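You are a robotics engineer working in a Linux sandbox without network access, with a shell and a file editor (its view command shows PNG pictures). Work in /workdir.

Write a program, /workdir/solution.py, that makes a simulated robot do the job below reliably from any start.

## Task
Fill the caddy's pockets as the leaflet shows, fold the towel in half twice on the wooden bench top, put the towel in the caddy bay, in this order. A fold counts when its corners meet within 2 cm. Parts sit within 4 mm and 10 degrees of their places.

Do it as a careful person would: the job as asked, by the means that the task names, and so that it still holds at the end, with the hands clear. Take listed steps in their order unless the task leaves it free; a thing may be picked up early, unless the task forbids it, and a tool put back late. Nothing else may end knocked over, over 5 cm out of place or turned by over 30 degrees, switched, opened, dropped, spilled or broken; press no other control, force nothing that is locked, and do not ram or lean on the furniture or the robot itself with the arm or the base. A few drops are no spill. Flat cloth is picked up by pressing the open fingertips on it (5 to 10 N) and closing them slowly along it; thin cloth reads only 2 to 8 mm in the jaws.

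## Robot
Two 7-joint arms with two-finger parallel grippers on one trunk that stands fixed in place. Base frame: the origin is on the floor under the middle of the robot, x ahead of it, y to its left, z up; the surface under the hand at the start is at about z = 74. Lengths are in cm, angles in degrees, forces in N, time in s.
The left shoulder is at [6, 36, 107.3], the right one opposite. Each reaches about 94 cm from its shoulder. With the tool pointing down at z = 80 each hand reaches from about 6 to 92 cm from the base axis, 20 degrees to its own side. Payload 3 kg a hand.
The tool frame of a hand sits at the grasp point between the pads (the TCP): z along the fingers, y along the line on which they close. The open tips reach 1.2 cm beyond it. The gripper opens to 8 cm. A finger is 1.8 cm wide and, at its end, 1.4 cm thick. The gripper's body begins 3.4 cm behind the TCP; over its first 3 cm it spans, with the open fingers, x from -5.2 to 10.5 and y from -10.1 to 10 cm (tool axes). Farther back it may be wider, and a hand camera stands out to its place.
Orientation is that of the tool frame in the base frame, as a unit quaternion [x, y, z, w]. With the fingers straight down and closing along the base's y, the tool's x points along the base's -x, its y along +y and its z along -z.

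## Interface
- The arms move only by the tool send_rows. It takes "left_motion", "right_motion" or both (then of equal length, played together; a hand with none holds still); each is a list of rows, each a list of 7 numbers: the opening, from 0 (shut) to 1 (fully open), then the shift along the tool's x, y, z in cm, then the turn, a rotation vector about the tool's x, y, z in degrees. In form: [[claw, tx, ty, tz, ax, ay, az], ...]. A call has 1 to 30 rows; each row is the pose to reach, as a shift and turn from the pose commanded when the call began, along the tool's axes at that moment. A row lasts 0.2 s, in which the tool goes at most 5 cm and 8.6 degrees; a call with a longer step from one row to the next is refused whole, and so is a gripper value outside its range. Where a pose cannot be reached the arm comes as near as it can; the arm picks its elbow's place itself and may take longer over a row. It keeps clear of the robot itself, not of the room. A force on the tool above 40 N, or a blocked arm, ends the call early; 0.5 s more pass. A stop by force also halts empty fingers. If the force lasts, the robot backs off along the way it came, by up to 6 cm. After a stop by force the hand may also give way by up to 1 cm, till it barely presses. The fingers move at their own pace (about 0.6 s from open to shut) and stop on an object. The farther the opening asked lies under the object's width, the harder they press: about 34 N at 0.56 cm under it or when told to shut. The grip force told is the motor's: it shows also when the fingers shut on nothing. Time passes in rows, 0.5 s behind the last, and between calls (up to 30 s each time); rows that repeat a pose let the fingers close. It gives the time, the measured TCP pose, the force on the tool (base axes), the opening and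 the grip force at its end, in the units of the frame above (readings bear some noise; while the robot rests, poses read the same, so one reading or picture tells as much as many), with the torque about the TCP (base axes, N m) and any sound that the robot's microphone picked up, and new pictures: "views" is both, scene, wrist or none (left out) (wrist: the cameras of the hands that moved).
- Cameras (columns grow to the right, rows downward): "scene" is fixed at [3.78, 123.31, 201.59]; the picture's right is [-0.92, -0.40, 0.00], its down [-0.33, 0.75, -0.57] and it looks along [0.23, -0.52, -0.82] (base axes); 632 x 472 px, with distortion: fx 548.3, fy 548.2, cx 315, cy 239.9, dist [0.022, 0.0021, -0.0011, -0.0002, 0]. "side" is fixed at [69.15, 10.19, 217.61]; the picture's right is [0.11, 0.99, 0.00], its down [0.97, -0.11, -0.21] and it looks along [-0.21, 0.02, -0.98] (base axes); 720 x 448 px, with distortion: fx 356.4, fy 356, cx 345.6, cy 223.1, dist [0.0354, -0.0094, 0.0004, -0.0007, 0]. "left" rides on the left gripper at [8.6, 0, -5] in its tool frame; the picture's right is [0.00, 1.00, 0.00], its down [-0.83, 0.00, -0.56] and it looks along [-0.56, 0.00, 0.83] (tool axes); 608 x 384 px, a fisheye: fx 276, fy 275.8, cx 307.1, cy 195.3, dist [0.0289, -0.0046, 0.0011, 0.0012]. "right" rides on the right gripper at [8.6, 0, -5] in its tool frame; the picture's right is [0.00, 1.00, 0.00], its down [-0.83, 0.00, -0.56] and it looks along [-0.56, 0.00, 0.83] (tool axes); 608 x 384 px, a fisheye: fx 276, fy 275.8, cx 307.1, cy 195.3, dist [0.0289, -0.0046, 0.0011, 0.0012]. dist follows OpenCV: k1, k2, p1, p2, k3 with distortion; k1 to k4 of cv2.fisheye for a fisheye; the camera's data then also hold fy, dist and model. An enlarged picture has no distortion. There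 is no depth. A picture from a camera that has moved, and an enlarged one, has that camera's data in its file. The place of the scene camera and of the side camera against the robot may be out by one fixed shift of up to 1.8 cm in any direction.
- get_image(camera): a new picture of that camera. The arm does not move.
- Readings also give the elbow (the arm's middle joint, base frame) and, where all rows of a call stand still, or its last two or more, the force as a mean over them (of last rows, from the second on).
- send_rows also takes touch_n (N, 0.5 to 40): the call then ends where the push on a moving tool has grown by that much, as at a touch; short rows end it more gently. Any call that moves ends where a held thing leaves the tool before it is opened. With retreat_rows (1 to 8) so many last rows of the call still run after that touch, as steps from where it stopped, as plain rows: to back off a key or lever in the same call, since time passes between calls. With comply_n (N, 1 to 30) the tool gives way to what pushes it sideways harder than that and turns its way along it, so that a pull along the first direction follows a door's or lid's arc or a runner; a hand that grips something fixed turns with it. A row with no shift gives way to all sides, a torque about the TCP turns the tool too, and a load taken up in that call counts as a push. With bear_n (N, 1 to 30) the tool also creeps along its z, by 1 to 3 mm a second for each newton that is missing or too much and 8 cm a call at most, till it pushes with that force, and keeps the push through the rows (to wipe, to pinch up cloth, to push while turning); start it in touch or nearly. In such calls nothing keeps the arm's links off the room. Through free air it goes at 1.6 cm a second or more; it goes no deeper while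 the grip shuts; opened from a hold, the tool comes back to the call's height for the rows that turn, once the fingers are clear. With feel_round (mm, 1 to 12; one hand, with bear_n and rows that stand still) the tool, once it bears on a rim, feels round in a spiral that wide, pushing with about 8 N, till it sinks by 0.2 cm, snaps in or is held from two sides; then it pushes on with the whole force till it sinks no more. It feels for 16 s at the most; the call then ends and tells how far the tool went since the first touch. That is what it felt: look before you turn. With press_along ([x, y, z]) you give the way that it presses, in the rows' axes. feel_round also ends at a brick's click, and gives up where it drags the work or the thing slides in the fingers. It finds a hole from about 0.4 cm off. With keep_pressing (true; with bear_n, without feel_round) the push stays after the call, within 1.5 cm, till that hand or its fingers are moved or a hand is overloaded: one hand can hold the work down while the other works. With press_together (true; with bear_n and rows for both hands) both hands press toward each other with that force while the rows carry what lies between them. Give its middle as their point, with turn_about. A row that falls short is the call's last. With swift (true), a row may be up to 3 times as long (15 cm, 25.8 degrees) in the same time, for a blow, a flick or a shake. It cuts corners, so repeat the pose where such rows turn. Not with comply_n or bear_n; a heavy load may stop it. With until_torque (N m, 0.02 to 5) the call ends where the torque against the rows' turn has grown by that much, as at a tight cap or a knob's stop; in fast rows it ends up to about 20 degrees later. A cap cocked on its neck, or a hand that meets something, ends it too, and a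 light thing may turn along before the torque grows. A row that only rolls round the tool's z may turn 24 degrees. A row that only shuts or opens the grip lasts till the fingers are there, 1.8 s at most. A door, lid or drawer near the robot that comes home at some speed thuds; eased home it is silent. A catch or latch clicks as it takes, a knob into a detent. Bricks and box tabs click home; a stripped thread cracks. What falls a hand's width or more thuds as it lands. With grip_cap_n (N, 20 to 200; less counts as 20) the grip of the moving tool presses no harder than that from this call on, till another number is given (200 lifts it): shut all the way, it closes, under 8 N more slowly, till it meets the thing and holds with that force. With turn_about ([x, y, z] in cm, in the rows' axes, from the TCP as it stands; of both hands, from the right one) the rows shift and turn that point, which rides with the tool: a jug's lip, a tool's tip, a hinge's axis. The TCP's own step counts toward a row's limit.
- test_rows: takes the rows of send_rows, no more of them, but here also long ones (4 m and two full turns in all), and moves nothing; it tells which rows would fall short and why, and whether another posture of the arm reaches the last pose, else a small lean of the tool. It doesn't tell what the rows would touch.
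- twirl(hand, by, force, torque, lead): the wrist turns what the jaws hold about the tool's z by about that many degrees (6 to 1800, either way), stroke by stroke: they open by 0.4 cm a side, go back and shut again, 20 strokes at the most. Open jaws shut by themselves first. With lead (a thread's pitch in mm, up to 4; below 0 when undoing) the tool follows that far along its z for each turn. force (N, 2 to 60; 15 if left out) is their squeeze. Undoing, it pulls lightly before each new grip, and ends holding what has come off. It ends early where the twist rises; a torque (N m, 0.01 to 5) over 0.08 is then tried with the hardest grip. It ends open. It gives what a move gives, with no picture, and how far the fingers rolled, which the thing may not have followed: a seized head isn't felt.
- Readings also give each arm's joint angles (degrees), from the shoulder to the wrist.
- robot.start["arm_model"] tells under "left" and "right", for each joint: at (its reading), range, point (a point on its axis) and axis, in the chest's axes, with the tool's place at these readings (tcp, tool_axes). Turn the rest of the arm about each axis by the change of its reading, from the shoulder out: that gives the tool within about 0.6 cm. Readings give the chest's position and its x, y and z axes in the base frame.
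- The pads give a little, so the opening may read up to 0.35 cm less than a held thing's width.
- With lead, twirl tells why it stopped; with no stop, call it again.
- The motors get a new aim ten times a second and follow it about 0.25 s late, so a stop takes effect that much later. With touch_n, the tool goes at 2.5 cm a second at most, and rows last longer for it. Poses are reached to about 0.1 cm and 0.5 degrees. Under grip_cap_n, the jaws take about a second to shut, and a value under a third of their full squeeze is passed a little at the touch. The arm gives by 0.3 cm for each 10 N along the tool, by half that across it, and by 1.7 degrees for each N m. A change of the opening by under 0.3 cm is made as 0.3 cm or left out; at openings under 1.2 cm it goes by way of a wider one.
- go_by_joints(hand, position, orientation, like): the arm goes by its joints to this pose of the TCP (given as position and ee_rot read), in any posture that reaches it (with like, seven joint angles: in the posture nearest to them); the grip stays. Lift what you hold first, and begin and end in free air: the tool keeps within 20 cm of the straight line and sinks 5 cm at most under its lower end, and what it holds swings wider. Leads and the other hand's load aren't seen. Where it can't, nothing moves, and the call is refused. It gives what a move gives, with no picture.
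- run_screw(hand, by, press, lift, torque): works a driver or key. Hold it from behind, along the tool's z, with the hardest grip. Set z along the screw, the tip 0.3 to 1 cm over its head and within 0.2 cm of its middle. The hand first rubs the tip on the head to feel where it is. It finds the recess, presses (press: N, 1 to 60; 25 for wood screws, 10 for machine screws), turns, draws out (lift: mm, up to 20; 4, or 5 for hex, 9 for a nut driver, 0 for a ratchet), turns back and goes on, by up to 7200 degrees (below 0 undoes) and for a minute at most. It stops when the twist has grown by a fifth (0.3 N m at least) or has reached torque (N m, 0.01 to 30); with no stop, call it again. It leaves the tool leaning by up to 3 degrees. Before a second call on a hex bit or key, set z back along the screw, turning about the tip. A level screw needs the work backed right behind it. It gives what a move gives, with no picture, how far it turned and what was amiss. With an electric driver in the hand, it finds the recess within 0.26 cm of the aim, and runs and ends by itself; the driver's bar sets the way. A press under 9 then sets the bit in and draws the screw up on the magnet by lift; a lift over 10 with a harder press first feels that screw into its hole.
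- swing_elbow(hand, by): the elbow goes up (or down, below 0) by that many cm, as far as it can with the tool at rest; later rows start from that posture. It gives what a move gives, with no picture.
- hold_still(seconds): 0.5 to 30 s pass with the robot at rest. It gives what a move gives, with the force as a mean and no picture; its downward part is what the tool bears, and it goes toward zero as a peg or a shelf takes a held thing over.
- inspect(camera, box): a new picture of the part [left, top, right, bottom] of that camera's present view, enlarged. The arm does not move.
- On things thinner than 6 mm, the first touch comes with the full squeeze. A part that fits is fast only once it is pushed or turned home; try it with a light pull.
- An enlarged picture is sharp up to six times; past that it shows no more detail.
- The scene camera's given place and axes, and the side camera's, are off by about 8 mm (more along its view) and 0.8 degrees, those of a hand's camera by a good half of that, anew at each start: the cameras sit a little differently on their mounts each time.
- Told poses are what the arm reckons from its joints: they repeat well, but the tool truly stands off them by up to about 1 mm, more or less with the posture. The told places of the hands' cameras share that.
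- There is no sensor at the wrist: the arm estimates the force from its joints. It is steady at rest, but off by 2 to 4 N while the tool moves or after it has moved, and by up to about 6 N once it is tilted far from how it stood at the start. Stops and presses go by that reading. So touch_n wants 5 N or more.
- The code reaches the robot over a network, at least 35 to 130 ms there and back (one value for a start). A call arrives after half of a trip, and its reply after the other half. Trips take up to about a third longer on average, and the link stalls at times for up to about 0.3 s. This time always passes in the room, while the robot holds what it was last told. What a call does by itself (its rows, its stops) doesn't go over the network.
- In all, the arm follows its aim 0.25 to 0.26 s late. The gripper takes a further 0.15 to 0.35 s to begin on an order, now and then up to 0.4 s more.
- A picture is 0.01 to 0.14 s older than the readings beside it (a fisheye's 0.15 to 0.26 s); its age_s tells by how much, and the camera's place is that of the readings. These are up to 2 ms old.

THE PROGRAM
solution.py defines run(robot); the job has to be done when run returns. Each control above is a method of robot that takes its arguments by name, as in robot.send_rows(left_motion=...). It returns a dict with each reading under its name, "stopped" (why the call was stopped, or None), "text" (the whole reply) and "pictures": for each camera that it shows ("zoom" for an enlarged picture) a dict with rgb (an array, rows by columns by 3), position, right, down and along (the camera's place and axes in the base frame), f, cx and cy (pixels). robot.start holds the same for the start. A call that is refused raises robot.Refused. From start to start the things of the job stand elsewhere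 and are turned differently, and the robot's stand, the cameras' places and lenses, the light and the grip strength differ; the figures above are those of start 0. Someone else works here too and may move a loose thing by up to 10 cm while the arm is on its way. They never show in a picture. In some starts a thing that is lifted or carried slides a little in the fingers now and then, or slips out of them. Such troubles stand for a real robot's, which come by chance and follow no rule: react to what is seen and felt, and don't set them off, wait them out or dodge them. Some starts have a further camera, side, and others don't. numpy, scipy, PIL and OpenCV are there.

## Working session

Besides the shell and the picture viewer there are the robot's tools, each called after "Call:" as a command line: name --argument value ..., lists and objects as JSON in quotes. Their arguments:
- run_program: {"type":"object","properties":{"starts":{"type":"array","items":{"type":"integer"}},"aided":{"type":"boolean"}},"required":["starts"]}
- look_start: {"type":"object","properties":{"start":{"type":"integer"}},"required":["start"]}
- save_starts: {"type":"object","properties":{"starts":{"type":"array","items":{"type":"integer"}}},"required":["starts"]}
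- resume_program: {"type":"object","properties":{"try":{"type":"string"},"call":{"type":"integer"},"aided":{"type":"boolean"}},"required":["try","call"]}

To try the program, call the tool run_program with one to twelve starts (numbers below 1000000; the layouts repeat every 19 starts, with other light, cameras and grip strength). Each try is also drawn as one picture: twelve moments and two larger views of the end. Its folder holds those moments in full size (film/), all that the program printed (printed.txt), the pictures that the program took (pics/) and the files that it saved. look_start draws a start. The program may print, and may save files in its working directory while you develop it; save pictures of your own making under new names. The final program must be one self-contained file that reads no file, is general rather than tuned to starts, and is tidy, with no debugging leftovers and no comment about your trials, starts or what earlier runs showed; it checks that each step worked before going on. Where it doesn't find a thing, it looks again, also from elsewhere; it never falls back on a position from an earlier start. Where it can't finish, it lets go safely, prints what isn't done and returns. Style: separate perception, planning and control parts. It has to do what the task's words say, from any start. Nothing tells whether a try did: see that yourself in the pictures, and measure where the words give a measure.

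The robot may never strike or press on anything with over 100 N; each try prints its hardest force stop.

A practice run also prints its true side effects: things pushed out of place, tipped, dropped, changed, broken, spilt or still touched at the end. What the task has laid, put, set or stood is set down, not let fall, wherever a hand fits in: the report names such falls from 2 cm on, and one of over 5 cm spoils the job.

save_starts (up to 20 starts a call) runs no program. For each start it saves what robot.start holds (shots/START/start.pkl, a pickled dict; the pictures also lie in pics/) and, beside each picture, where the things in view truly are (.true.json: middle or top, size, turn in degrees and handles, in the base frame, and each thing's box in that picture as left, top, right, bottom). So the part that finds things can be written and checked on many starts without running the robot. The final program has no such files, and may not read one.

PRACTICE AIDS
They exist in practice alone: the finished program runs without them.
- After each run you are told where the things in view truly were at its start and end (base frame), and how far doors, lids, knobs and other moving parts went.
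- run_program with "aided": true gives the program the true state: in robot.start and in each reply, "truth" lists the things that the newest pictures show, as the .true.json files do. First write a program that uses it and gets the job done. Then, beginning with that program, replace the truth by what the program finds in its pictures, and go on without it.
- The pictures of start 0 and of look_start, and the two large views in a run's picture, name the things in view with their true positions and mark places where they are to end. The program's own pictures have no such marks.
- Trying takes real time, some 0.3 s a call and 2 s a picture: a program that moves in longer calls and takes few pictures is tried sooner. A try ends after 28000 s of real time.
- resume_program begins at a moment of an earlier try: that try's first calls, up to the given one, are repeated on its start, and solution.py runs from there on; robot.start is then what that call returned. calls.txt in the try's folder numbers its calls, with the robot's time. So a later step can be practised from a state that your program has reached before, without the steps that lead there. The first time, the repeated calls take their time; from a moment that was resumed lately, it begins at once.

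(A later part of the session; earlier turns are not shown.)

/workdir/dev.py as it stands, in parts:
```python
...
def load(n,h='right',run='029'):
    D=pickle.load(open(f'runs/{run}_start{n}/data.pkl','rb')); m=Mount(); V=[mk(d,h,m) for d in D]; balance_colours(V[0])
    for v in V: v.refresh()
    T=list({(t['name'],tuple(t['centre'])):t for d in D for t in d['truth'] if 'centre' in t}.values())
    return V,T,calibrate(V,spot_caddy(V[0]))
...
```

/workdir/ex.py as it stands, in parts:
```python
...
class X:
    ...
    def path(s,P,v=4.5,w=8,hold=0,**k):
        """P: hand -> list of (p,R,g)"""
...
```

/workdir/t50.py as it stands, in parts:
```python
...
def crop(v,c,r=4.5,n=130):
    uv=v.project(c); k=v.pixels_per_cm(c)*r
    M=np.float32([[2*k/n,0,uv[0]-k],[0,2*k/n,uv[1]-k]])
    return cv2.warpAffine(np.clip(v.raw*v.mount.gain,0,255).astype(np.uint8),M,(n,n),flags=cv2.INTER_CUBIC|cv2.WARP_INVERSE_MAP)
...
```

View /workdir/v/m.png

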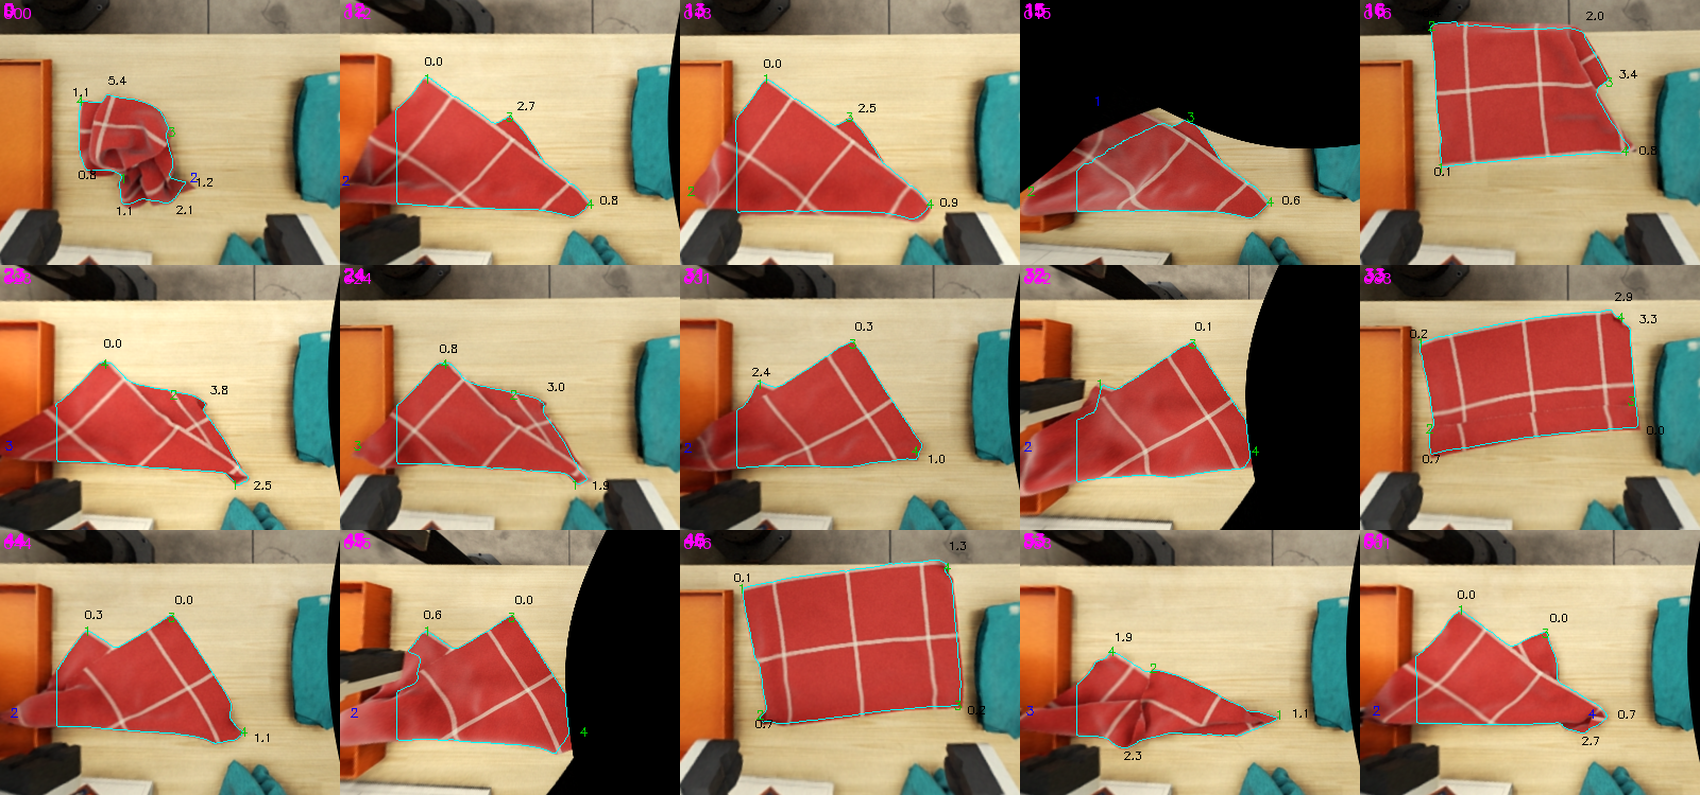

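```bash
cd /workdir && python lh.py 103 1065 1066 1071 1074 1076 1078 1079 1080 1075 1081 | cut -c1-190; cat lf.py
```

```text
== 1065 prep 
  #0 round 459.7  L(42,39)w0.24 #5T0.6 Rair0.18 len41.3 [2.0,-0.0,-0.2] SPAN 45.4 2.9 #7 choice 0 ! by joints right [-105.8,43.2,128.7,152.4,-36.6,63.4,-39.9] 
  #8 round 544.9 E R(39,29)w0.18 L(60,62)w0.32 SPAN 31.3 2.5 
  #11 round 593.9  L(59,28)w0.26 #16T0.16 Rair0.2 len43.5 [1.3,0.1,-1.5] SPAN 42.5 2.7 #18 choice 1 L(40,51)w0.24 SPAN 37.4 6.6 
  #20 round 697.9 E R(39,26)w0.28 L(35,64)w0.2 SPAN 36.8 4.5 
  #23 round 749.3 E R(36,26)w0.24 L(36,64)w0.28 SPAN 34.4 3.8 
  SPREAD 800.4 #26 REDO 
  #28 round 849.1 E L(42,39)w0.0 
  #29 round 871.1 E L(44,43)w0.2 #33T0.11 Rair0.14 len26.7 [1.5,-0.8,2.6] #38T0.18 Lair0.2 len41.5 [1.3,-0.0,-0.6] SPAN 42.1 2.8 #40 choice 1 L(39,48)w0.18 SPAN 35.7 4.5 
  SPREAD 1003.7 #42 
== 1066 prep 
  #0 round 415.6  L(62,41)w0.22 #5T0.17 Rair0.19 len32.9 [2.1,0.0,0.5] !  SHORT [[18.1,33.9]] [<[44.48 19.57 146.] yaw -120.0 z [0.41 0.71 -0.57]>] _joint angles:  #10T1.15 #14T0.67 Lair0.19
  #17 round 547.8  L(40,31)w0.29 #22T0.22 Rair0.19 len41.5 [0.8,-0.0,-0.5] SPAN 45.7 2.7 #24 choice 0 
  #25 round 622.4 E R(41,31)w0.26 L(60,61)w0.22 SPAN 30.7 4.3 
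  #28 round 672.5 E R(38,28)w0.22 L(43,61)w0.19 SPAN 35.0 6.7 
  SPREAD 731.7 #31 REDO 
  #33 round 781.9 E L(42,35)w0.22 #37T0.19 Rair0.19 len34.1 [2.2,-0.1,1.0] #42T0.33 Lair0.19 len40.3 [2.2,0.1,1.3] SPAN 45.7 0.4 #44 choice 1 L(38,45)w0.26 SPAN 35.8 4.2 
  SPREAD 916.6 #46 
== 1071 prep 
  #0 round 838.2  L(56,52)w0.31 #5T0.3 Rair0.19 len41.4 [1.1,-0.0,-1.9] SPAN 45.5 1.7 #7 choice 0 ! by joints right [-107.0,42.8,130.1,152.4,-35.4,63.2,-40.6] 
  #8 round 925.5 E R(41,31)w0.26 L(62,58)w0.34 SPAN 30.2 6.0 
  #11 round 975.6  L(36,29)w0.29 #16T0.29 Rair0.19 len40.7 [1.5,-0.6,-2.2] SPAN 42.7 4.5 #18 choice 0 ! by joints left [87.1,1.7,-136.0,127.6,1.2,53.4,-139.6] 
  #19 round 1058.7 E R(43,29)w0.29 L(61,59)w0.46 SPAN 29.9 4.5 
  #22 round 1113.8  L(49,41)w0.24 #26T0.16 Rair0.19 len29.0 [2.5,-0.1,0.5] #31T0.13 Lair0.19 len38.7 [1.8,0.1,-0.8] SPAN 45.8 -0.1 #33 choice 1 !  1225.9 stopped in row 10 (left hand): the f
  SPREAD 1257.5 #35 
== 1074 prep 
  #0 round 417.1  L(52,52)w0.27 #5T0.14 Rair1.22 len42.4 [1.3,0.5,1.0] SPAN 45.2 1.6 #7 choice 1 L(38,47)w0.24 SPAN 38.4 4.8 ! by joints right [146.5,45.8,-127.3,152.3,38.9,65.6,-99.5] 
  #9 round 532.5 E R(35,25)w0.34 L(33,63)w0.37 SPAN 37.2 2.5 
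  SPREAD 585.9 #12 
== 1076 prep 
  #0 round 315.4  L(38,31)w0.28 #5T0.23 Rair0.28 len40.6 [0.8,-0.0,0.1] SPAN 46.1 3.1 #7 choice 1 L(40,46)w0.25 SPAN 37.4 3.3 
  #9 round 421.9 E R(36,28)w0.28 L(34,63)w0.28 SPAN 33.5 5.5 
  #12 round 473.3  L(60,26)w0.68 #17T0.64 Rair0.19 len40.4 [1.8,0.0,-0.1] SPAN 42.3 2.6 #19 choice 0 
  #20 round 544.8  L(46,52)w0.28 #25T0.14 Rair0.19 len41.2 [0.3,0.7,-2.1] SPAN 45.6 2.8 #27 choice 1 L(40,45)w0.19 SPAN 36.0 5.0 
  SPREAD 641.6 #29 
== 1078 prep 
  #0 round 317.2  !  324.7 stopped in row 6 (left hand): the force on the tool passed its limit at 40 N (the r L(44,27)w0.28 #5T0.15 Rair0.0 len40.2 [0.4,-0.4,-3.0] #10T0.25 Rair0.2 len40.0 
  #14 round 455.4 E R(35,17)w0.21 L(36,55)w0.28 SPAN 35.2 2.8 
  SPREAD 505.9 #17 
== 1079 prep 
  #0 round 293.3  !  301.4 stopped in row 7 (left hand): the force on the tool passed its limit at 40 N (the r L(43,35)w0.28 #5T0.67 Rair0.19 len40.9 [1.8,0.1,-0.2] SPAN 45.3 3.2 #7 choice 1
  #9 round 400.0 E R(40,26)w0.36 L(34,61)w0.28 SPAN 38.2 4.7 
  SPREAD 452.3 #12 
== 1080 prep 
  #0 round 326.7  !  336.0 stopped in row 9 (left hand): the force on the tool passed its limit at 40 N (the r L(37,30)w0.39 #5T0.04 Rair0.2 len41.2 [1.6,0.1,-0.2] !  SHORT [[10.66,19.64],[1
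  #7 round 400.1  L(56,30)w0.39 #12T0.11 Rair0.25 len36.9 [0.3,1.1,-1.8] #17T0.77 Lair0.19 len39.5 [3.1,0.1,1.7] SPAN 45.1 -0.7 #19 choice 1 L(41,48)w0.25 SPAN 36.7 4.1 ! by joints right [14
  #21 round 540.9 E !  SHORT [[18.43,18.73]] [<[38.45 29.15 89.45] yaw -36.2 z [-0. 0. -1.]>] 9,-91.1,114.6,-72. 
  #22 round 553.9 E R(36,28)w0.21 L(35,67)w0.28 SPAN 36.1 2.6 
  SPREAD 605.4 #25 
== 1075 prep 
  #0 round 1270.7  L(42,29)w0.27 #5T0.83 #9T0.06 Rair0.2 len38.1 [2.0,0.0,-0.6] SPAN 42.9 2.9 #11 choice 0 
  #12 round 1367.5 E R(40,30)w0.23 L(59,61)w0.64 SPAN 31.5 2.5 
  #15 round 1420.2 E R(38,29)w0.26 L(44,66)w0.62 SPAN 35.0 3.7 
  SPREAD 1471.9 #18 
== 1081 prep 
  #0 round 2279.9  L(53,53)w0.28 #5T0.45 Rair0.2 len41.2 [2.0,0.0,-0.4] SPAN 45.4 1.8 #7 choice 0 
  #8 round 2366.1  L(35,63)w0.28 #13T1.89 #17T0.28 Rair0.2 len38.9 [1.7,-0.1,-0.5] SPAN 42.3 2.9 !  2440.1 stopped in row 10 (left hand): the force on the tool passed its limit at 43 N (the 
  #19 round 2467.5  L(57,58)w0.42 #24T0.97 #28T0.13 Rair0.2 len41.9 [0.9,-0.0,-2.2] SPAN 42.4 2.7 !  2540.4 stopped in row 10 (right hand): the force on the tool passed its limit at 40 N (th
  #30 round 2566.7  !  2572.0 stopped in row 5 (left hand): the force on the tool passed its limit at 40 N (the  !  2579.4 stopped in row 6 (left hand): the force on the tool passed its limi
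  #32 round 2590.6  !  2595.1 stopped in row 5 (left hand): the force on the tool passed its limit at 40 N (the  
  #33 round 2606.3  L(41,57)w0.25 #38T0.05 Rair0.17 len39.0 [1.4,-0.0,0.5] SPAN 41.4 3.5 !  SHORT [[1.05,0.33],[0.15,0.41]] [<[28.92 87.19 89.] yaw 90.0 z [-0.21 -0. -0.98]>,<[28.92 !  SHORT
  #40 round 2692.2  L(61,56)w0.0 !  2709.7 stopped in row 6 (left hand): the force on the tool passed its limit at 41 N (the  
  #42 round 2721.1  L(44,54)w0.42 #47T0.53 Rair0.2 len36.8 [1.2,0.1,-2.0] #52T0.61 Lair0.2 len40.8 [1.6,-0.1,-1.5] SPAN 45.0 1.0 #54 choice 0 
  #55 round 2832.0  L(32,52)w0.2 #60T0.18 Rair0.2 len44.8 [1.9,0.1,-0.5] SPAN 46.0 2.1 #62 choice 1 L(33,67)w0.25 SPAN 34.9 3.3 !  SHORT [[24.64,0.66],[27.58,35.12]] [<[57.92 83.97 80.] yaw 
import sys,re
run=sys.argv[1]
for s in sys.argv[2:]:
    print('\n==',s,end=' '); last=''
    for l in open(f'runs/{run}_start{s}/log.txt'):
        l=re.sub(r'^\[\d+\] ','',l.rstrip()).replace('np.float64','').replace(', ',',')
        l=re.sub(r' +',' ',l).replace('[ ','[').replace(' ]',']')
        if l.startswith('@ flat'): print('z',[round(c[2]-74,1) for c in eval(l[7:])],end=' '); on=1
        elif l.startswith('@'):
            m=re.search(r'size (\[.*?\]) notch (\[.*?\]) area \d+ \| (pairs.*?) \[.*?\] (.*)',l)
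            if m: print('\n  ',*m.groups(),end=' ')
            else: print(*l.split()[1:2],*re.findall(r'max ([\d.]+)',l),end=' ')
        elif l.startswith('#') and 'area' in l: last=l.split()[0]
        elif l.startswith('SPREAD'): print('\n SPREAD',l.split()[1],last,end=' ')
        elif l.startswith('round'): print('r',end=' ')
        elif l.startswith(('REDO','RESULT','STUCK','Trace','clamped','PARTS','FORCED','IRONED','no room','by joints')): print(l[:14] if l[0] in 'Rb' else l[:22],end=' ')
        elif l.startswith('sweep') and l.count('yaw')==2: print(re.findall(r' w([\d.]+)',l),end=' ')
        elif l.startswith('sweep'): sw=re.findall(r' w([\d.]+)',l)
        elif 'SHORT' in l or 'orce' in l or 'REFUSED' in l: print('\n   !',l[:100],end=' ')
        if l.startswith('clamped'): print('w1',*sw,end=' ')
```

```bash
cd /workdir && for s in 1065 1066 1071; do echo == $s; grep -E "@ |REDO|SPREAD|RESULT|jut|clamped" runs/103_start$s/log.txt | sed -E 's/\[\[.*//; s/np.float64//g' | cut -c1-170; done; sed -n 28,45p runs/103_start1092/log.txt > /dev/null; sed -n '/#12 /,/#16 /p' runs/103_start1092/log.txt | cut -c1-260
```

```text
== 1065
[2133] SPREAD 800.4
[2133] @ flat 
[2274] @ sheet [42.5  44.78] h89 size [39.58 14.17] notch [0.28 0.88 1.7  0.05] area 541 | pairs 1.9 1.9 max 39.5 [36.4, 64.7] 
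[2274] REDO
[2888] SPREAD 1003.7
[2888] @ flat 
[2982] @ sheet [42.79 44.46] h89 size [39.74 14.41] notch [0.35 0.85 1.3  0.55] area 540 | pairs 0.5 2.1 max 39.2 [36.5, 64.4] 
[3057] clamped 0.4
[3160] @ sheet [45.37 54.95] h3 size [20.04 13.83] notch [0.48 0.5  0.5  0.31] area 277 | pairs 0.5 2.1 max 2.4 [35.5, 61.4] 
[3204] @ pressed 0.41 | pairs 0.5 2.2 max 2.3 [35.5, 61.4] 
[3253] RESULT ['the towel does not lie neatly folded in the bay'] 1129.7
== 1066
[1984] SPREAD 731.7
[1984] @ flat 
[2082] @ sheet [41.91 44.96] h90 size [38.39 14.99] notch [1.62 2.38 2.06 1.08] area 510 | pairs 1.5 0.7 max 39.3 [36.8, 63.9] 
[2082] REDO
[2689] SPREAD 916.6
[2689] @ flat 
[2790] @ sheet [42.7  44.81] h90 size [39.58 14.2 ] notch [0.53 0.89 1.16 0.1 ] area 537 | pairs 1.5 1.2 max 40.0 [36.6, 64.1] 
[2871] clamped 0.38
[2968] @ sheet [45.66 55.46] h1 size [20.05 13.81] notch [0.58 0.49 0.36 0.49] area 275 | pairs 0.4 0.9 max 1.2 [36.4, 61.9] 
[3012] @ pressed -0.26 | pairs 0.4 0.9 max 1.1 [36.4, 61.9] 
[3068] @ sheet [37.5  57.94] h0 size [20.2  14.11] notch [0.73 0.47 0.81 0.64] area 280 | pairs 0.5 1.0 max 1.3 [29.3, 64.6] 
[3068] jut 2.76 30.3
[3104] @ clamp | pairs 0.6 0.6 max 2.0 [28.3, 64.5] 
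[3130] @ hang | pairs 0.5 0.9 max 2.2 [40.9, 63.6] 
[3170] @ turned | pairs 1.2 1.6 max 2.7 [33.7, 8.1] 
[3199] @ down | pairs 1.5 1.2 max 2.9 [57.7, 7.0] 
[3237] RESULT ['the cell is not in its pocket', 'the towel does not lie neatly folded in the bay'] 1110.2
== 1071
[3096] SPREAD 1257.5
[3096] @ flat 
[3247] @ sheet [42.75 44.97] h89 size [39.22 14.03] notch [0.73 0.62 1.4  0.24] area 525 | pairs 1.0 2.1 max 40.3 [36.6, 65.1] 
[3347] clamped 0.38
[3436] @ sheet [45.26 55.69] h2 size [19.99 13.77] notch [0.57 0.57 0.17 0.39] area 275 | pairs 1.1 2.5 max 2.5 [35.5, 62.0] 
[3473] @ pressed 0.28 | pairs 1.0 2.1 max 2.1 [35.5, 62.0] 
[3533] @ sheet [37.8 57.6] h0 size [19.6 14. ] notch [0.77 0.54 0.46 0.74] area 273 | pairs 1.5 2.4 max 3.0 [28.9, 64.2] 
[3533] jut 2.77 30.38
[3570] @ clamp | pairs 1.6 1.8 max 3.2 [28.0, 63.8] 
[3601] @ hang | pairs 1.4 1.9 max 2.9 [41.5, 63.4] 
[3648] @ turned | pairs 1.7 1.9 max 3.0 [32.7, 7.3] 
[3681] @ down | pairs 1.6 1.7 max 2.6 [57.0, 7.0] 
[3706] @ sheet [49.8  13.28] h4 size [19.93 13.68] notch [0.75 0.71 0.51 0.23] area 269 | pairs 1.8 2.6 max 2.7 [59.5, 6.9] 
[3712] @ pressed 0.61 | pairs 1.8 2.6 max 2.7 [59.5, 6.9] 
[3712] RESULT ['the motor is not in its pocket'] 1461.4
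[1291] #12 507.0 [[38.8, 39.2, 74.1], [59.7, 26.2, 75.1], [42.2, 57.9, 74.1], [61.1, 68.6, 74.3]] area 548 [(63.1,69.2 a46 s33/4), (42.6,57.7 a89 s19/8), (39.0,38.9 a86 s13/10)]
[1291] round 507.0 ((63.1,69.2 a46 s33/4), (39.0,38.9 a86 s13/10)) 1
[1297] #13 511.1 [[38.8, 39.2, 74.1], [59.7, 26.2, 75.1], [42.2, 57.9, 74.1], [61.1, 68.6, 74.3]] area 579 [(38.9,39.2 a87 s13/10), (54.8,31.4 a166 s2/7), (62.3,25.8 a75 s10/6), (65.2,35.1 a152 s2/5), (57.3,65.1 a59 s6/5), (42.4,58.0 a88 s15/8)]
[1300]    SHORT [[11.45, 147.87]] [<[41.09 39.31 76.85] yaw 66.8 z [ 0.13  0.23 -0.97]>]  0.1 | right_joint angles: [-103.2, -81.2, 125.8, 25.4, 56.9, 78.4, -43.4] | right_elbow: [19.79, -6.41, 107.4] | right hand out of reach, approached as far as the arm can
[1308] joints [11.0, -17.7, -36.7, 136.3] [-33.3, -42.9, 63.0, 144.1]
[1319] #14 526.0 [[38.8, 39.2, 74.1], [59.7, 26.2, 75.1], [42.2, 57.9, 74.1], [61.1, 68.6, 74.3]] area 545 [(63.6,68.8 a55 s30/4), (42.6,57.8 a89 s19/8), (38.9,39.1 a87 s14/10)]
[1319] round 526.0 ((63.6,68.8 a55 s30/4), (38.9,39.1 a87 s14/10)) 1
[1320] joints [11.0, -17.6, -36.5, 136.2] [-33.3, -42.8, 62.9, 144.2]
[1333] #15 534.0 [[38.8, 39.2, 74.1], [59.7, 26.2, 75.1], [42.2, 57.9, 74.1], [61.1, 68.6, 74.3]] area 545 [(63.7,68.8 a56 s30/4), (42.7,57.6 a90 s19/8), (39.0,38.9 a87 s13/10)]
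[1333] round 534.0 ((63.7,68.8 a56 s30/4), (39.0,38.9 a87 s13/10)) 1
[1335] joints [10.7, -17.8, -36.4, 136.4] [-33.5, -42.7, 63.3, 144.1]
[1346] #16 542.0 [[38.8, 39.2, 74.1], [59.7, 26.2, 75.1], [42.2, 57.9, 74.1], [61.1, 68.6, 74.3]] area 552 [(63.7,69.2 a51 s34/4), (42.9,57.8 a90 s19/8), (39.1,39.3 a88 s13/10)]
```

```bash
cd /workdir && for s in 1065 1066 1071 1074 1075 1076 1078 1079 1080 1092; do echo == $s; grep -E "@ (sheet|flat|pressed)" runs/103_start$s/log.txt | sed -E 's/np.float64//g; s/^\[[0-9]+\] @ //; s/sheet \[[^]]*\] //; s/, /,/g' | cut -c1-200; done; grep -h -B1 -A2 "passed its limit" runs/103_start10{78,79,80,71,73}/log.txt | grep -v "^\[[0-9]*\] #" | cut -c1-330
```

```text
== 1065
flat [[35.9,67.5,74.5],[56.9,63.7,75.6],[57.3,27.7,74.5],[35.6,28.5,75.6]]
h89 size [39.58 14.17] notch [0.28 0.88 1.7  0.05] area 541 | pairs 1.9 1.9 max 39.5 [36.4,64.7] [[0.0,0.0,1.9],[0.8,-1.5,1.1],[0.3,-39.5,0.1],[0.3,-38.7,1.8]]
flat [[35.8,66.7,74.1],[62.3,63.4,74.4],[58.1,27.4,74.1],[32.5,27.2,74.3]]
h89 size [39.74 14.41] notch [0.35 0.85 1.3  0.55] area 540 | pairs 0.5 2.1 max 39.2 [36.5,64.4] [[0.0,0.0,0.2],[0.5,0.0,0.1],[1.6,-37.8,0.8],[0.0,-39.2,0.7]]
h3 size [20.04 13.83] notch [0.48 0.5  0.5  0.31] area 277 | pairs 0.5 2.1 max 2.4 [35.5,61.4] [[0.0,0.0,0.1],[-0.2,-0.5,0.2],[1.1,-1.7,1.3],[-0.1,0.0,1.1]]
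pressed 0.41 | pairs 0.5 2.2 max 2.3 [35.5,61.4] [[0.0,0.0,0.1],[-0.2,-0.5,0.2],[1.1,-1.7,1.1],[-0.1,0.2,1.0]]
== 1066
flat [[37.9,65.0,75.3],[61.4,64.0,74.7],[61.6,29.7,75.3],[35.4,26.3,74.1]]
h90 size [38.39 14.99] notch [1.62 2.38 2.06 1.08] area 510 | pairs 1.5 0.7 max 39.3 [36.8,63.9] [[0.0,0.0,1.3],[0.6,0.9,0.2],[0.3,-37.8,0.1],[-0.1,-38.4,0.1]]
flat [[36.5,68.1,74.8],[61.7,63.3,75.7],[60.8,26.7,74.5],[33.4,29.2,74.1]]
h90 size [39.58 14.2 ] notch [0.53 0.89 1.16 0.1 ] area 537 | pairs 1.5 1.2 max 40.0 [36.6,64.1] [[0.0,0.0,2.1],[0.4,-1.1,1.2],[0.2,-39.9,0.1],[-0.3,-38.8,0.1]]
h1 size [20.05 13.81] notch [0.58 0.49 0.36 0.49] area 275 | pairs 0.4 0.9 max 1.2 [36.4,61.9] [[0.0,0.0,0.1],[-0.2,-0.3,0.2],[-1.1,-0.3,0.4],[-0.3,-0.1,0.7]]
pressed -0.26 | pairs 0.4 0.9 max 1.1 [36.4,61.9] [[0.0,0.0,0.1],[-0.2,-0.3,0.2],[-1.1,-0.3,0.2],[-0.3,-0.1,0.5]]
h0 size [20.2  14.11] notch [0.73 0.47 0.81 0.64] area 280 | pairs 0.5 1.0 max 1.3 [29.3,64.6] [[0.0,0.0,-1.3],[-0.3,-0.4,-1.2],[-1.3,-0.3,-1.4],[-0.8,0.0,-0.6]]
== 1071
flat [[35.3,65.3,74.5],[57.0,63.7,74.3],[59.7,27.2,74.1],[40.9,26.6,75.5]]
h89 size [39.22 14.03] notch [0.73 0.62 1.4  0.24] area 525 | pairs 1.0 2.1 max 40.3 [36.6,65.1] [[0.0,0.0,0.5],[0.1,-0.9,0.1],[0.0,-40.3,0.1],[0.2,-38.9,1.7]]
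h2 size [19.99 13.77] notch [0.57 0.57 0.17 0.39] area 275 | pairs 1.1 2.5 max 2.5 [35.5,62.0] [[0.0,0.0,0.1],[-0.3,-1.0,0.3],[-0.6,0.0,0.1],[0.6,-0.5,2.2]]
pressed 0.28 | pairs 1.0 2.1 max 2.1 [35.5,62.0] [[0.0,0.0,0.1],[-0.3,-1.0,0.2],[-0.6,0.0,0.1],[0.4,-0.3,1.9]]
h0 size [19.6 14. ] notch [0.77 0.54 0.46 0.74] area 273 | pairs 1.5 2.4 max 3.0 [28.9,64.2] [[0.0,0.0,-1.4],[-0.9,-1.0,-0.7],[-1.0,0.0,-0.9],[-0.7,-0.3,1.5]]
h4 size [19.93 13.68] notch [0.75 0.71 0.51 0.23] area 269 | pairs 1.8 2.6 max 2.7 [59.5,6.9] [[0.0,0.0,0.7],[0.6,1.6,1.1],[0.8,0.8,1.1],[-0.9,0.9,3.1]]
pressed 0.61 | pairs 1.8 2.6 max 2.7 [59.5,6.9] [[0.0,0.0,0.7],[0.6,1.6,1.1],[0.8,0.8,1.1],[-0.9,0.9,3.1]]
== 1074
flat [[34.4,64.8,74.1],[59.3,62.7,75.8],[60.8,26.4,75.6],[34.4,25.9,75.3]]
h90 size [39.6 14. ] notch [0.53 0.91 0.71 0.11] area 542 | pairs 0.2 1.4 max 39.2 [36.0,64.6] [[0.0,0.0,0.2],[0.1,0.1,0.1],[0.3,-39.1,0.1],[-0.2,-38.8,1.4]]
h3 size [19.98 13.73] notch [0.73 0.59 0.47 0.22] area 274 | pairs 0.8 1.3 max 1.6 [35.8,61.7] [[0.0,0.0,0.1],[-0.6,-0.4,0.4],[-0.5,-0.1,0.5],[-0.2,0.2,1.7]]
pressed 0.50 | pairs 0.8 1.3 max 1.5 [35.9,61.7] [[0.0,0.0,0.2],[-0.7,-0.4,0.3],[-0.6,-0.1,0.4],[-0.5,0.3,1.6]]
h-2 size [20.08 14.01] notch [0.61 0.39 0.3  1.03] area 277 | pairs 0.8 1.6 max 1.8 [28.9,64.5] [[0.0,0.0,-0.5],[-0.7,-0.4,-0.7],[-0.6,-0.1,-0.6],[-0.9,0.3,0.9]]
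h5 size [19.76 13.55] notch [0.42 0.33 0.44 0.23] area 270 | pairs 1.2 1.3 max 1.4 [59.0,7.0] [[0.0,0.0,0.8],[0.8,0.9,1.1],[0.7,0.7,1.1],[0.2,0.3,2.2]]
pressed 0.54 | pairs 1.2 1.3 max 1.4 [59.0,7.0] [[0.0,0.0,0.8],[0.8,0.9,1.1],[0.7,0.7,1.1],[0.2,0.3,2.2]]
== 1075
flat [[35.0,62.8,74.1],[59.0,64.0,75.6],[55.3,26.9,74.5],[37.3,24.1,74.1]]
h89 size [39.75 14.09] notch [0.19 0.73 0.92 0.11] area 551 | pairs 0.6 1.0 max 38.9 [36.3,65.0] [[0.0,0.0,0.2],[0.6,0.0,0.1],[0.9,-38.8,0.8],[0.0,-38.9,1.1]]
h4 size [19.87 13.81] notch [0.58 0.57 0.61 0.34] area 274 | pairs 0.3 1.0 max 1.5 [35.9,62.2] [[0.0,0.0,0.1],[0.2,0.0,0.3],[0.0,-1.2,1.0],[0.4,-0.3,0.9]]
pressed -0.25 | pairs 0.2 0.9 max 1.3 [35.9,62.3] [[0.0,0.0,0.1],[0.1,0.0,0.3],[-0.2,-1.1,0.7],[0.2,-0.3,0.7]]
h-2 size [20.   14.55] notch [1.18 0.39 1.28 0.08] area 277 | pairs 0.2 1.0 max 1.3 [28.6,65.1] [[0.0,0.0,-1.0],[0.0,0.0,-0.8],[-0.6,-1.1,-0.5],[0.0,-0.3,-0.3]]
h4 size [19.65 14.3 ] notch [0.93 0.34 0.45 0.48] area 280 | pairs 0.3 0.8 max 2.0 [59.7,6.3] [[0.0,0.0,0.7],[0.0,0.2,0.9],[0.3,1.8,1.4],[-0.1,1.1,1.4]]
pressed -0.39 | pairs 0.3 0.8 max 2.0 [59.7,6.3] [[0.0,0.0,0.7],[0.0,0.2,0.9],[0.3,1.8,1.4],[-0.1,1.1,1.4]]
== 1076
flat [[36.1,63.7,74.1],[59.9,60.7,76.3],[60.9,28.8,76.5],[40.0,24.7,75.0]]
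h88 size [39.37 14.56] notch [0.43 1.34 1.34 0.46] area 541 | pairs 0.4 1.0 max 39.2 [37.6,64.2] [[0.0,0.0,0.2],[0.2,0.3,0.2],[0.0,-38.9,0.9],[-0.8,-38.8,1.5]]
h4 size [19.87 13.83] notch [0.44 0.49 0.45 0.33] area 275 | pairs 0.5 1.0 max 1.7 [35.4,60.8] [[0.0,0.0,0.1],[-0.4,-0.3,0.2],[-0.3,-1.1,1.4],[0.0,-0.2,1.8]]
pressed 0.75 | pairs 0.5 1.0 max 1.5 [35.4,60.8] [[0.0,0.0,0.1],[-0.4,-0.3,0.2],[-0.4,-1.0,1.2],[-0.2,-0.1,1.5]]
h-1 size [20.5  14.68] notch [0.79 0.55 0.51 0.29] area 292 | pairs 0.4 1.1 max 2.0 [28.6,64.2] [[0.0,0.0,-1.2],[-0.2,-0.3,-1.4],[-1.1,-1.0,-0.3],[-1.0,-0.1,0.4]]
h0 size [20.74 14.63] notch [0.99 0.53 0.52 0.4 ] area 296 | pairs 0.4 1.1 max 1.8 [29.0,64.1] [[0.0,0.0,-0.8],[-0.2,-0.3,-0.9],[-0.9,-1.0,0.3],[-0.6,-0.1,0.8]]
h5 size [19.74 14.18] notch [0.58 0.36 0.38 0.26] area 280 | pairs 0.6 0.8 max 1.8 [58.5,6.8] [[0.0,0.0,0.9],[0.3,0.5,0.9],[0.3,1.3,1.9],[0.0,0.9,2.5]]
pressed 0.74 | pairs 0.6 0.8 max 1.8 [58.5,6.8] [[0.0,0.0,0.9],[0.3,0.5,0.9],[0.3,1.3,1.9],[0.0,0.9,2.5]]
== 1078
flat [[36.5,57.7,74.1],[60.2,53.2,75.9],[61.2,17.8,74.8],[34.0,18.4,74.1]]
h90 size [39.42 13.9 ] notch [0.33 0.71 0.61 0.02] area 542 | pairs 1.3 0.5 max 39.3 [36.7,54.1] [[0.0,0.0,1.0],[0.6,-0.8,0.2],[0.0,-39.1,0.1],[-0.3,-39.3,0.4]]
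h2 size [19.76 13.78] notch [0.48 0.6  0.48 0.19] area 273 | pairs 1.7 1.0 max 1.8 [36.0,52.3] [[0.0,0.0,0.6],[0.0,-1.6,1.2],[-0.7,-0.5,1.2],[-0.8,-0.2,2.1]]
pressed 0.70 | pairs 1.0 0.8 max 1.2 [36.0,52.4] [[0.0,0.0,0.5],[-0.5,-0.9,0.4],[-0.7,-0.5,0.5],[-0.9,-0.1,1.2]]
h0 size [19.62 14.18] notch [0.49 0.79 0.12 0.75] area 271 | pairs 1.1 1.1 max 1.4 [28.8,54.7] [[0.0,0.0,-0.8],[-0.4,-1.0,-1.0],[-0.5,-0.4,-1.1],[-1.1,0.0,-0.3]]
h5 size [19.84 13.46] notch [0.7  0.72 0.4  0.29] area 265 | pairs 1.6 0.9 max 1.6 [59.4,-3.0] [[0.0,0.0,0.9],[1.0,1.2,0.9],[1.0,1.0,1.0],[0.8,0.6,1.8]]
pressed 0.49 | pairs 1.6 0.9 max 1.6 [59.4,-3.0] [[0.0,0.0,0.9],[1.0,1.2,0.9],[1.0,1.0,1.0],[0.8,0.6,1.8]]
== 1079
flat [[36.6,67.7,74.1],[57.6,63.7,75.6],[56.0,27.2,75.6],[34.4,28.3,74.1]]
h89 size [39.52 13.93] notch [0.28 0.57 0.66 0.08] area 544 | pairs 1.0 0.7 max 39.7 [36.8,64.2] [[0.0,0.0,0.5],[0.7,-0.6,0.1],[0.1,-39.7,0.2],[-0.5,-39.3,0.2]]
h1 size [20.09 13.81] notch [0.54 0.55 0.15 0.27] area 277 | pairs 1.2 0.5 max 1.4 [35.6,61.9] [[0.0,0.0,0.3],[0.0,-0.9,1.1],[-0.9,0.0,1.4],[-0.5,0.3,1.6]]
pressed 0.18 | pairs 0.7 0.5 max 1.1 [35.6,61.9] [[0.0,0.0,0.3],[-0.3,-0.6,0.6],[-1.0,0.0,0.7],[-0.6,0.3,0.9]]
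h1 size [19.96 14.04] notch [0.56 0.89 0.19 0.7 ] area 273 | pairs 1.1 0.7 max 1.5 [28.8,64.3] [[0.0,0.0,-0.8],[-0.6,-0.8,-0.3],[-1.3,0.1,-0.3],[-1.0,0.4,0.3]]
h5 size [19.94 13.63] notch [0.26 0.64 0.38 0.35] area 272 | pairs 1.2 0.5 max 1.3 [59.4,7.2] [[0.0,0.0,1.0],[0.5,1.0,1.4],[1.0,0.5,1.7],[0.6,0.2,1.7]]
pressed 0.44 | pairs 1.2 0.5 max 1.3 [59.4,7.2] [[0.0,0.0,1.0],[0.5,1.0,1.4],[1.0,0.5,1.7],[0.6,0.2,1.7]]
== 1080
flat [[34.2,62.8,74.1],[60.6,63.5,75.3],[61.7,26.6,75.3],[35.4,23.6,74.7]]
h91 size [39.69 14.05] notch [0.26 1.14 0.59 0.21] area 546 | pairs 1.1 1.2 max 39.7 [36.5,63.6] [[0.0,0.0,0.2],[0.5,1.0,0.1],[0.4,-38.3,0.1],[0.3,-38.7,1.2]]
h3 size [20.05 13.73] notch [0.41 0.63 0.51 0.44] area 276 | pairs 0.7 1.3 max 1.5 [35.7,61.3] [[0.0,0.0,0.1],[-0.4,-0.2,0.6],[-0.6,-0.5,0.6],[-0.2,0.3,1.6]]
pressed 0.68 | pairs 0.7 1.2 max 1.3 [35.8,61.3] [[0.0,0.0,0.1],[-0.4,-0.2,0.6],[-0.7,-0.5,0.6],[-0.4,0.4,1.3]]
h-3 size [20.43 14.64] notch [1.18 0.54 0.05 0.23] area 285 | pairs 0.6 1.4 max 1.5 [28.7,64.3] [[0.0,0.0,-0.6],[-0.6,-0.1,-0.4],[-0.7,-0.4,-0.4],[-0.6,0.4,0.7]]
h4 size [19.86 13.98] notch [0.44 0.43 0.45 0.4 ] area 279 | pairs 1.0 1.1 max 1.6 [59.1,7.1] [[0.0,0.0,0.7],[0.7,0.3,1.4],[0.7,1.2,1.2],[0.4,0.6,2.1]]
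pressed 0.52 | pairs 1.0 1.1 max 1.6 [59.1,7.1] [[0.0,0.0,0.7],[0.7,0.3,1.4],[0.7,1.2,1.2],[0.4,0.6,2.1]]
== 1092
flat [[32.5,75.1,74.1],[51.5,75.3,74.4],[49.0,40.0,75.2],[31.9,35.4,74.1]]
[743]    324.7 stopped in row 6 (left hand): the force on the tool passed its limit at 40 N (the readings are from after the  l [45.94 27.76 75.35] F[-0.6 -1.5  3.1] w4.07 [[2.38, 0.31]]
[755] sweep left [43.76 26.69] yaw -64 lean 2 w0.28
--
[684]    301.4 stopped in row 7 (left hand): the force on the tool passed its limit at 40 N (the readings are from after the  l [44.93 36.51 75.32] F[-0.8 -0.2  2.7] w3.32 [[2.12, 0.41]]
[694] sweep left [42.86 34.8 ] yaw -52 lean 2 w0.28
--
[763]    336.0 stopped in row 9 (left hand): the force on the tool passed its limit at 40 N (the readings are from after the  l [39.47 32.34 75.34] F[-1.9 -1.   1.2] w2.02 [[1.77, 0.15]]
[790] sweep left [37.47 30.06] yaw -41 lean 2 w0.39
--
[2997]    1225.9 stopped in row 10 (left hand): the force on the tool passed its limit at 40 N (the readings are from after the l [41.52 45.99 75.37] F[-0.8 -1.   0.9] w1.42 [[1.46, 0.26]]
[3006] sweep left [38.24 46.66] yaw -102 lean 2 w0.24
[3035] stretched [(32.9, 0.2), (34.1, 0.3), (35.3, 2.6)] 3 0.24 0.19
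--
[1823]    694.0 stopped in row 8 (left hand): the force on the tool passed its limit at 40 N (the readings are from after the  l [44.93 43.03 75.32] F[1.3 0.1 1.5] w2.94 [[1.88, 0.17]]
[1840] sweep left [42. 43.] yaw -89 lean 2 w0.27
```

```bash
cd /workdir; cat src/d_towel.py | sed -n '/^class Sheet/,$p'
```

```text
class Sheet:
    """The rectangle that the folded towel fills; its first side is the one nearest to a given direction."""

    def __init__(self, outline, near):
        self.outline = outline
        angle = cv2.minAreaRect(np.float32(outline.points[:, :2]))[2]
        self.along = turn(Z, heading(near) + wrap(angle - heading(near), 90)) @ X
        self.across = np.cross(self.along, Z)
        axes = np.array([self.along, self.across])
        extents = np.array([outline.extent(way) for way in axes])
        self.middle, self.size = extents.mean(1) @ axes + outline.points[0, 2] * Z, np.ptp(extents, axis=1)
        self.corners = np.array([self.spot(*signs) for signs in ((1, 1), (1, -1), (-1, -1), (-1, 1))])
        self.notches = np.array([np.linalg.norm(outline.closest_point(corner) - corner) for corner in self.corners])

    def spot(self, along, across):
        """A point on the sheet; -1 and 1 stand for its edges."""
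        return self.middle + (along * self.size[0] * self.along + across * self.size[1] * self.across) / 2

    def is_like(self, size, slack, notch):
        """Is it a rectangle of a size, with corners that lack no more than a notch?"""
        return abs(self.size - size).max() < slack and self.notches.max() < notch

    def __repr__(self): return f'sheet {self.middle[:2]} h{heading(self.along):.0f} size {self.size} notch {self.notches}'  # DEV


def fit_line(points):
    """A point on the line that fits some points best, and its direction from the first toward the last."""
    way = np.linalg.svd(points - points.mean(0), full_matrices=False)[2][0]
    return points.mean(0), way * np.sign(way @ (points[-1] - points[0]))


def straight_length(run):
    """How far a run of points keeps close to its chord."""
    for end in range(10, len(run), 3):
        chord = run[end] - run[3]
        if abs(np.cross(run[3:end] - run[3], unit(chord))[:, 2]).max() > 0.35 + 0.02 * np.linalg.norm(chord):
            return np.linalg.norm(run[end - 3] - run[0])
    return np.linalg.norm(run[-1] - run[0])


def find_bench_edge(views, y_from, y_to):
    """The x of the wooden bench's near edge, by each of the views that show it from over the bench."""
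    strip = BENCH_GRID[:int(16 / CELL_CM), (BENCH_GRID[0, :, 1] > y_from) & (BENCH_GRID[0, :, 1] < y_to)] - 0.15 * Z
    edges = []
    for view in views:
        rgb = sample(view.rgb, view.project(strip))
        rise = ndimage.gaussian_filter1d(np.percentile(rgb[..., 1] - rgb[..., 2], 65, axis=1), 1.5, order=1)
        top = int(rise.argmax())
        if rise[top] > 3 and view.pose.p[0] > strip[top, 0, 0] + 2:
            near = slice(max(top - 3, 0), top + 4)
            edges.append(np.average(strip[near, 0, 0], weights=np.maximum(rise[near], 0) ** 2))
    return edges
```

```bash
cd /workdir && sed -n '/^def rise_at/,/^def [a-z]/p' src/d_towel.py; sed -n '/^def viewpoint/,/^def [a-z]/p' src/e_plan.py; cat t46.py | head -30; python - <<'EOF'
import glob,os,json,numpy as np
fs=[]
for s in (1071,1074,1076,1078,1079,1065):
    F=sorted(glob.glob(f'/workdir/runs/103_start{s}/pics/*_left.json'),key=lambda f:int(os.path.basename(f).split('_')[0]))
    sel=[f for f in F if abs(json.load(open(f))['along'][2]+0.56)<0.05 and json.load(open(f))['position'][2]<93]
    print(s,[os.path.basename(f)[:4] for f in sel]); fs+=[f[:-5]+'.png' for f in sel[-2:]]
from PIL import Image
ims=[Image.open(f).convert('RGB').crop((237,135,377,255)).resize((420,360),Image.BICUBIC) for f in fs]
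W=Image.new('RGB',(420*4,360*3))
for i,im in enumerate(ims): W.paste(im,(420*(i%4),360*(i//4)))
W.save('/workdir/v/m.png')
EOF
```

```text
def rise_at(corner, view, caddy, height):
    """How far the towel stands above a height at a corner, by how far beyond it a slanted view shows the cloth."""
    sight, points = corner - view.pose.p, find_towel([view], caddy, height).points - corner
    beyond = points[np.linalg.norm(points, axis=1) < 5, :2] @ sight[:2]
    return max(beyond, default=0.0) * -sight[2] / (sight[:2] @ sight[:2])


def spot_tips(view, holder):
def viewpoint(hand, target, yaw, slant, distance):
    """The tool pose whose camera looks at a point along a heading, slanted so far from the vertical."""
    middle = middle_yaw(hand, target)
    R = tool_turn(middle + np.clip(wrap(yaw - middle), -140, 140), 34 - slant)
    return Pose(target - R @ (distance * vec(-0.559, 0, 0.829) + vec(8.6, 0, -5)), R)


def box_surface(low, high, spacing):
exec(open('t39.py').read().split("if __name__=='__main__':\n  for d in")[0])
import sys,os
for d in sorted(sum([glob.glob(f'runs/{r}_start*') for r in sys.argv[1:]],[])):
    run,s=d[5:8],d.split('start')[1]
    if not os.path.exists(d+'/state.pkl'): continue
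    L=[l for l in open(d+'/log.txt') if '@ sheet' in l and 430<float(re.search(r'area (\d+)',l)[1])<680]
    if not L: continue
    O=[]
    for V,caddy,wall in surveys(run,s):
        if len(V)!=2: continue
        o=find_towel(V,caddy)
        if 430<o.area<680: O.append((o,Sheet(o,Y)))
    for l in L:
        m=np.array(re.search(r'sheet \[\s*([\d.-]+)\s+([\d.-]+)',l).groups(),float)
        if not O: continue
        o,sh=min(O,key=lambda t:np.linalg.norm(t[1].middle[:2]-m))
        C=[min(o.all_corners,key=lambda c:np.linalg.norm(c.tip-sh.spot(*g))) for g in ((1,1),(1,-1),(-1,-1),(-1,1))]
        T=np.array([c.tip for c in C]); D=np.linalg.norm(T-np.roll(T,-1,0),axis=1)
        print(run,s,re.search(r'pairs [\d.]+ [\d.]+',l)[0],'size',sh.size.round(1),'n%.1f'%sh.notches.max(),sh.is_like(STRIP,.7,1.6),is_neat_strip(sh,1),'| ends %.1f %.1f near %.1f far %.1f'%(D[0],D[2],D[1],D[3]),'doubt %.1f'%max(c.doubt for c in C),len(o.all_corners),round(o.area))
1071 ['750_', '784_']
1074 ['417_', '452_']
1076 ['465_', '513_']
1078 ['389_', '424_']
1079 ['350_', '389_']
1065 ['635_']
```

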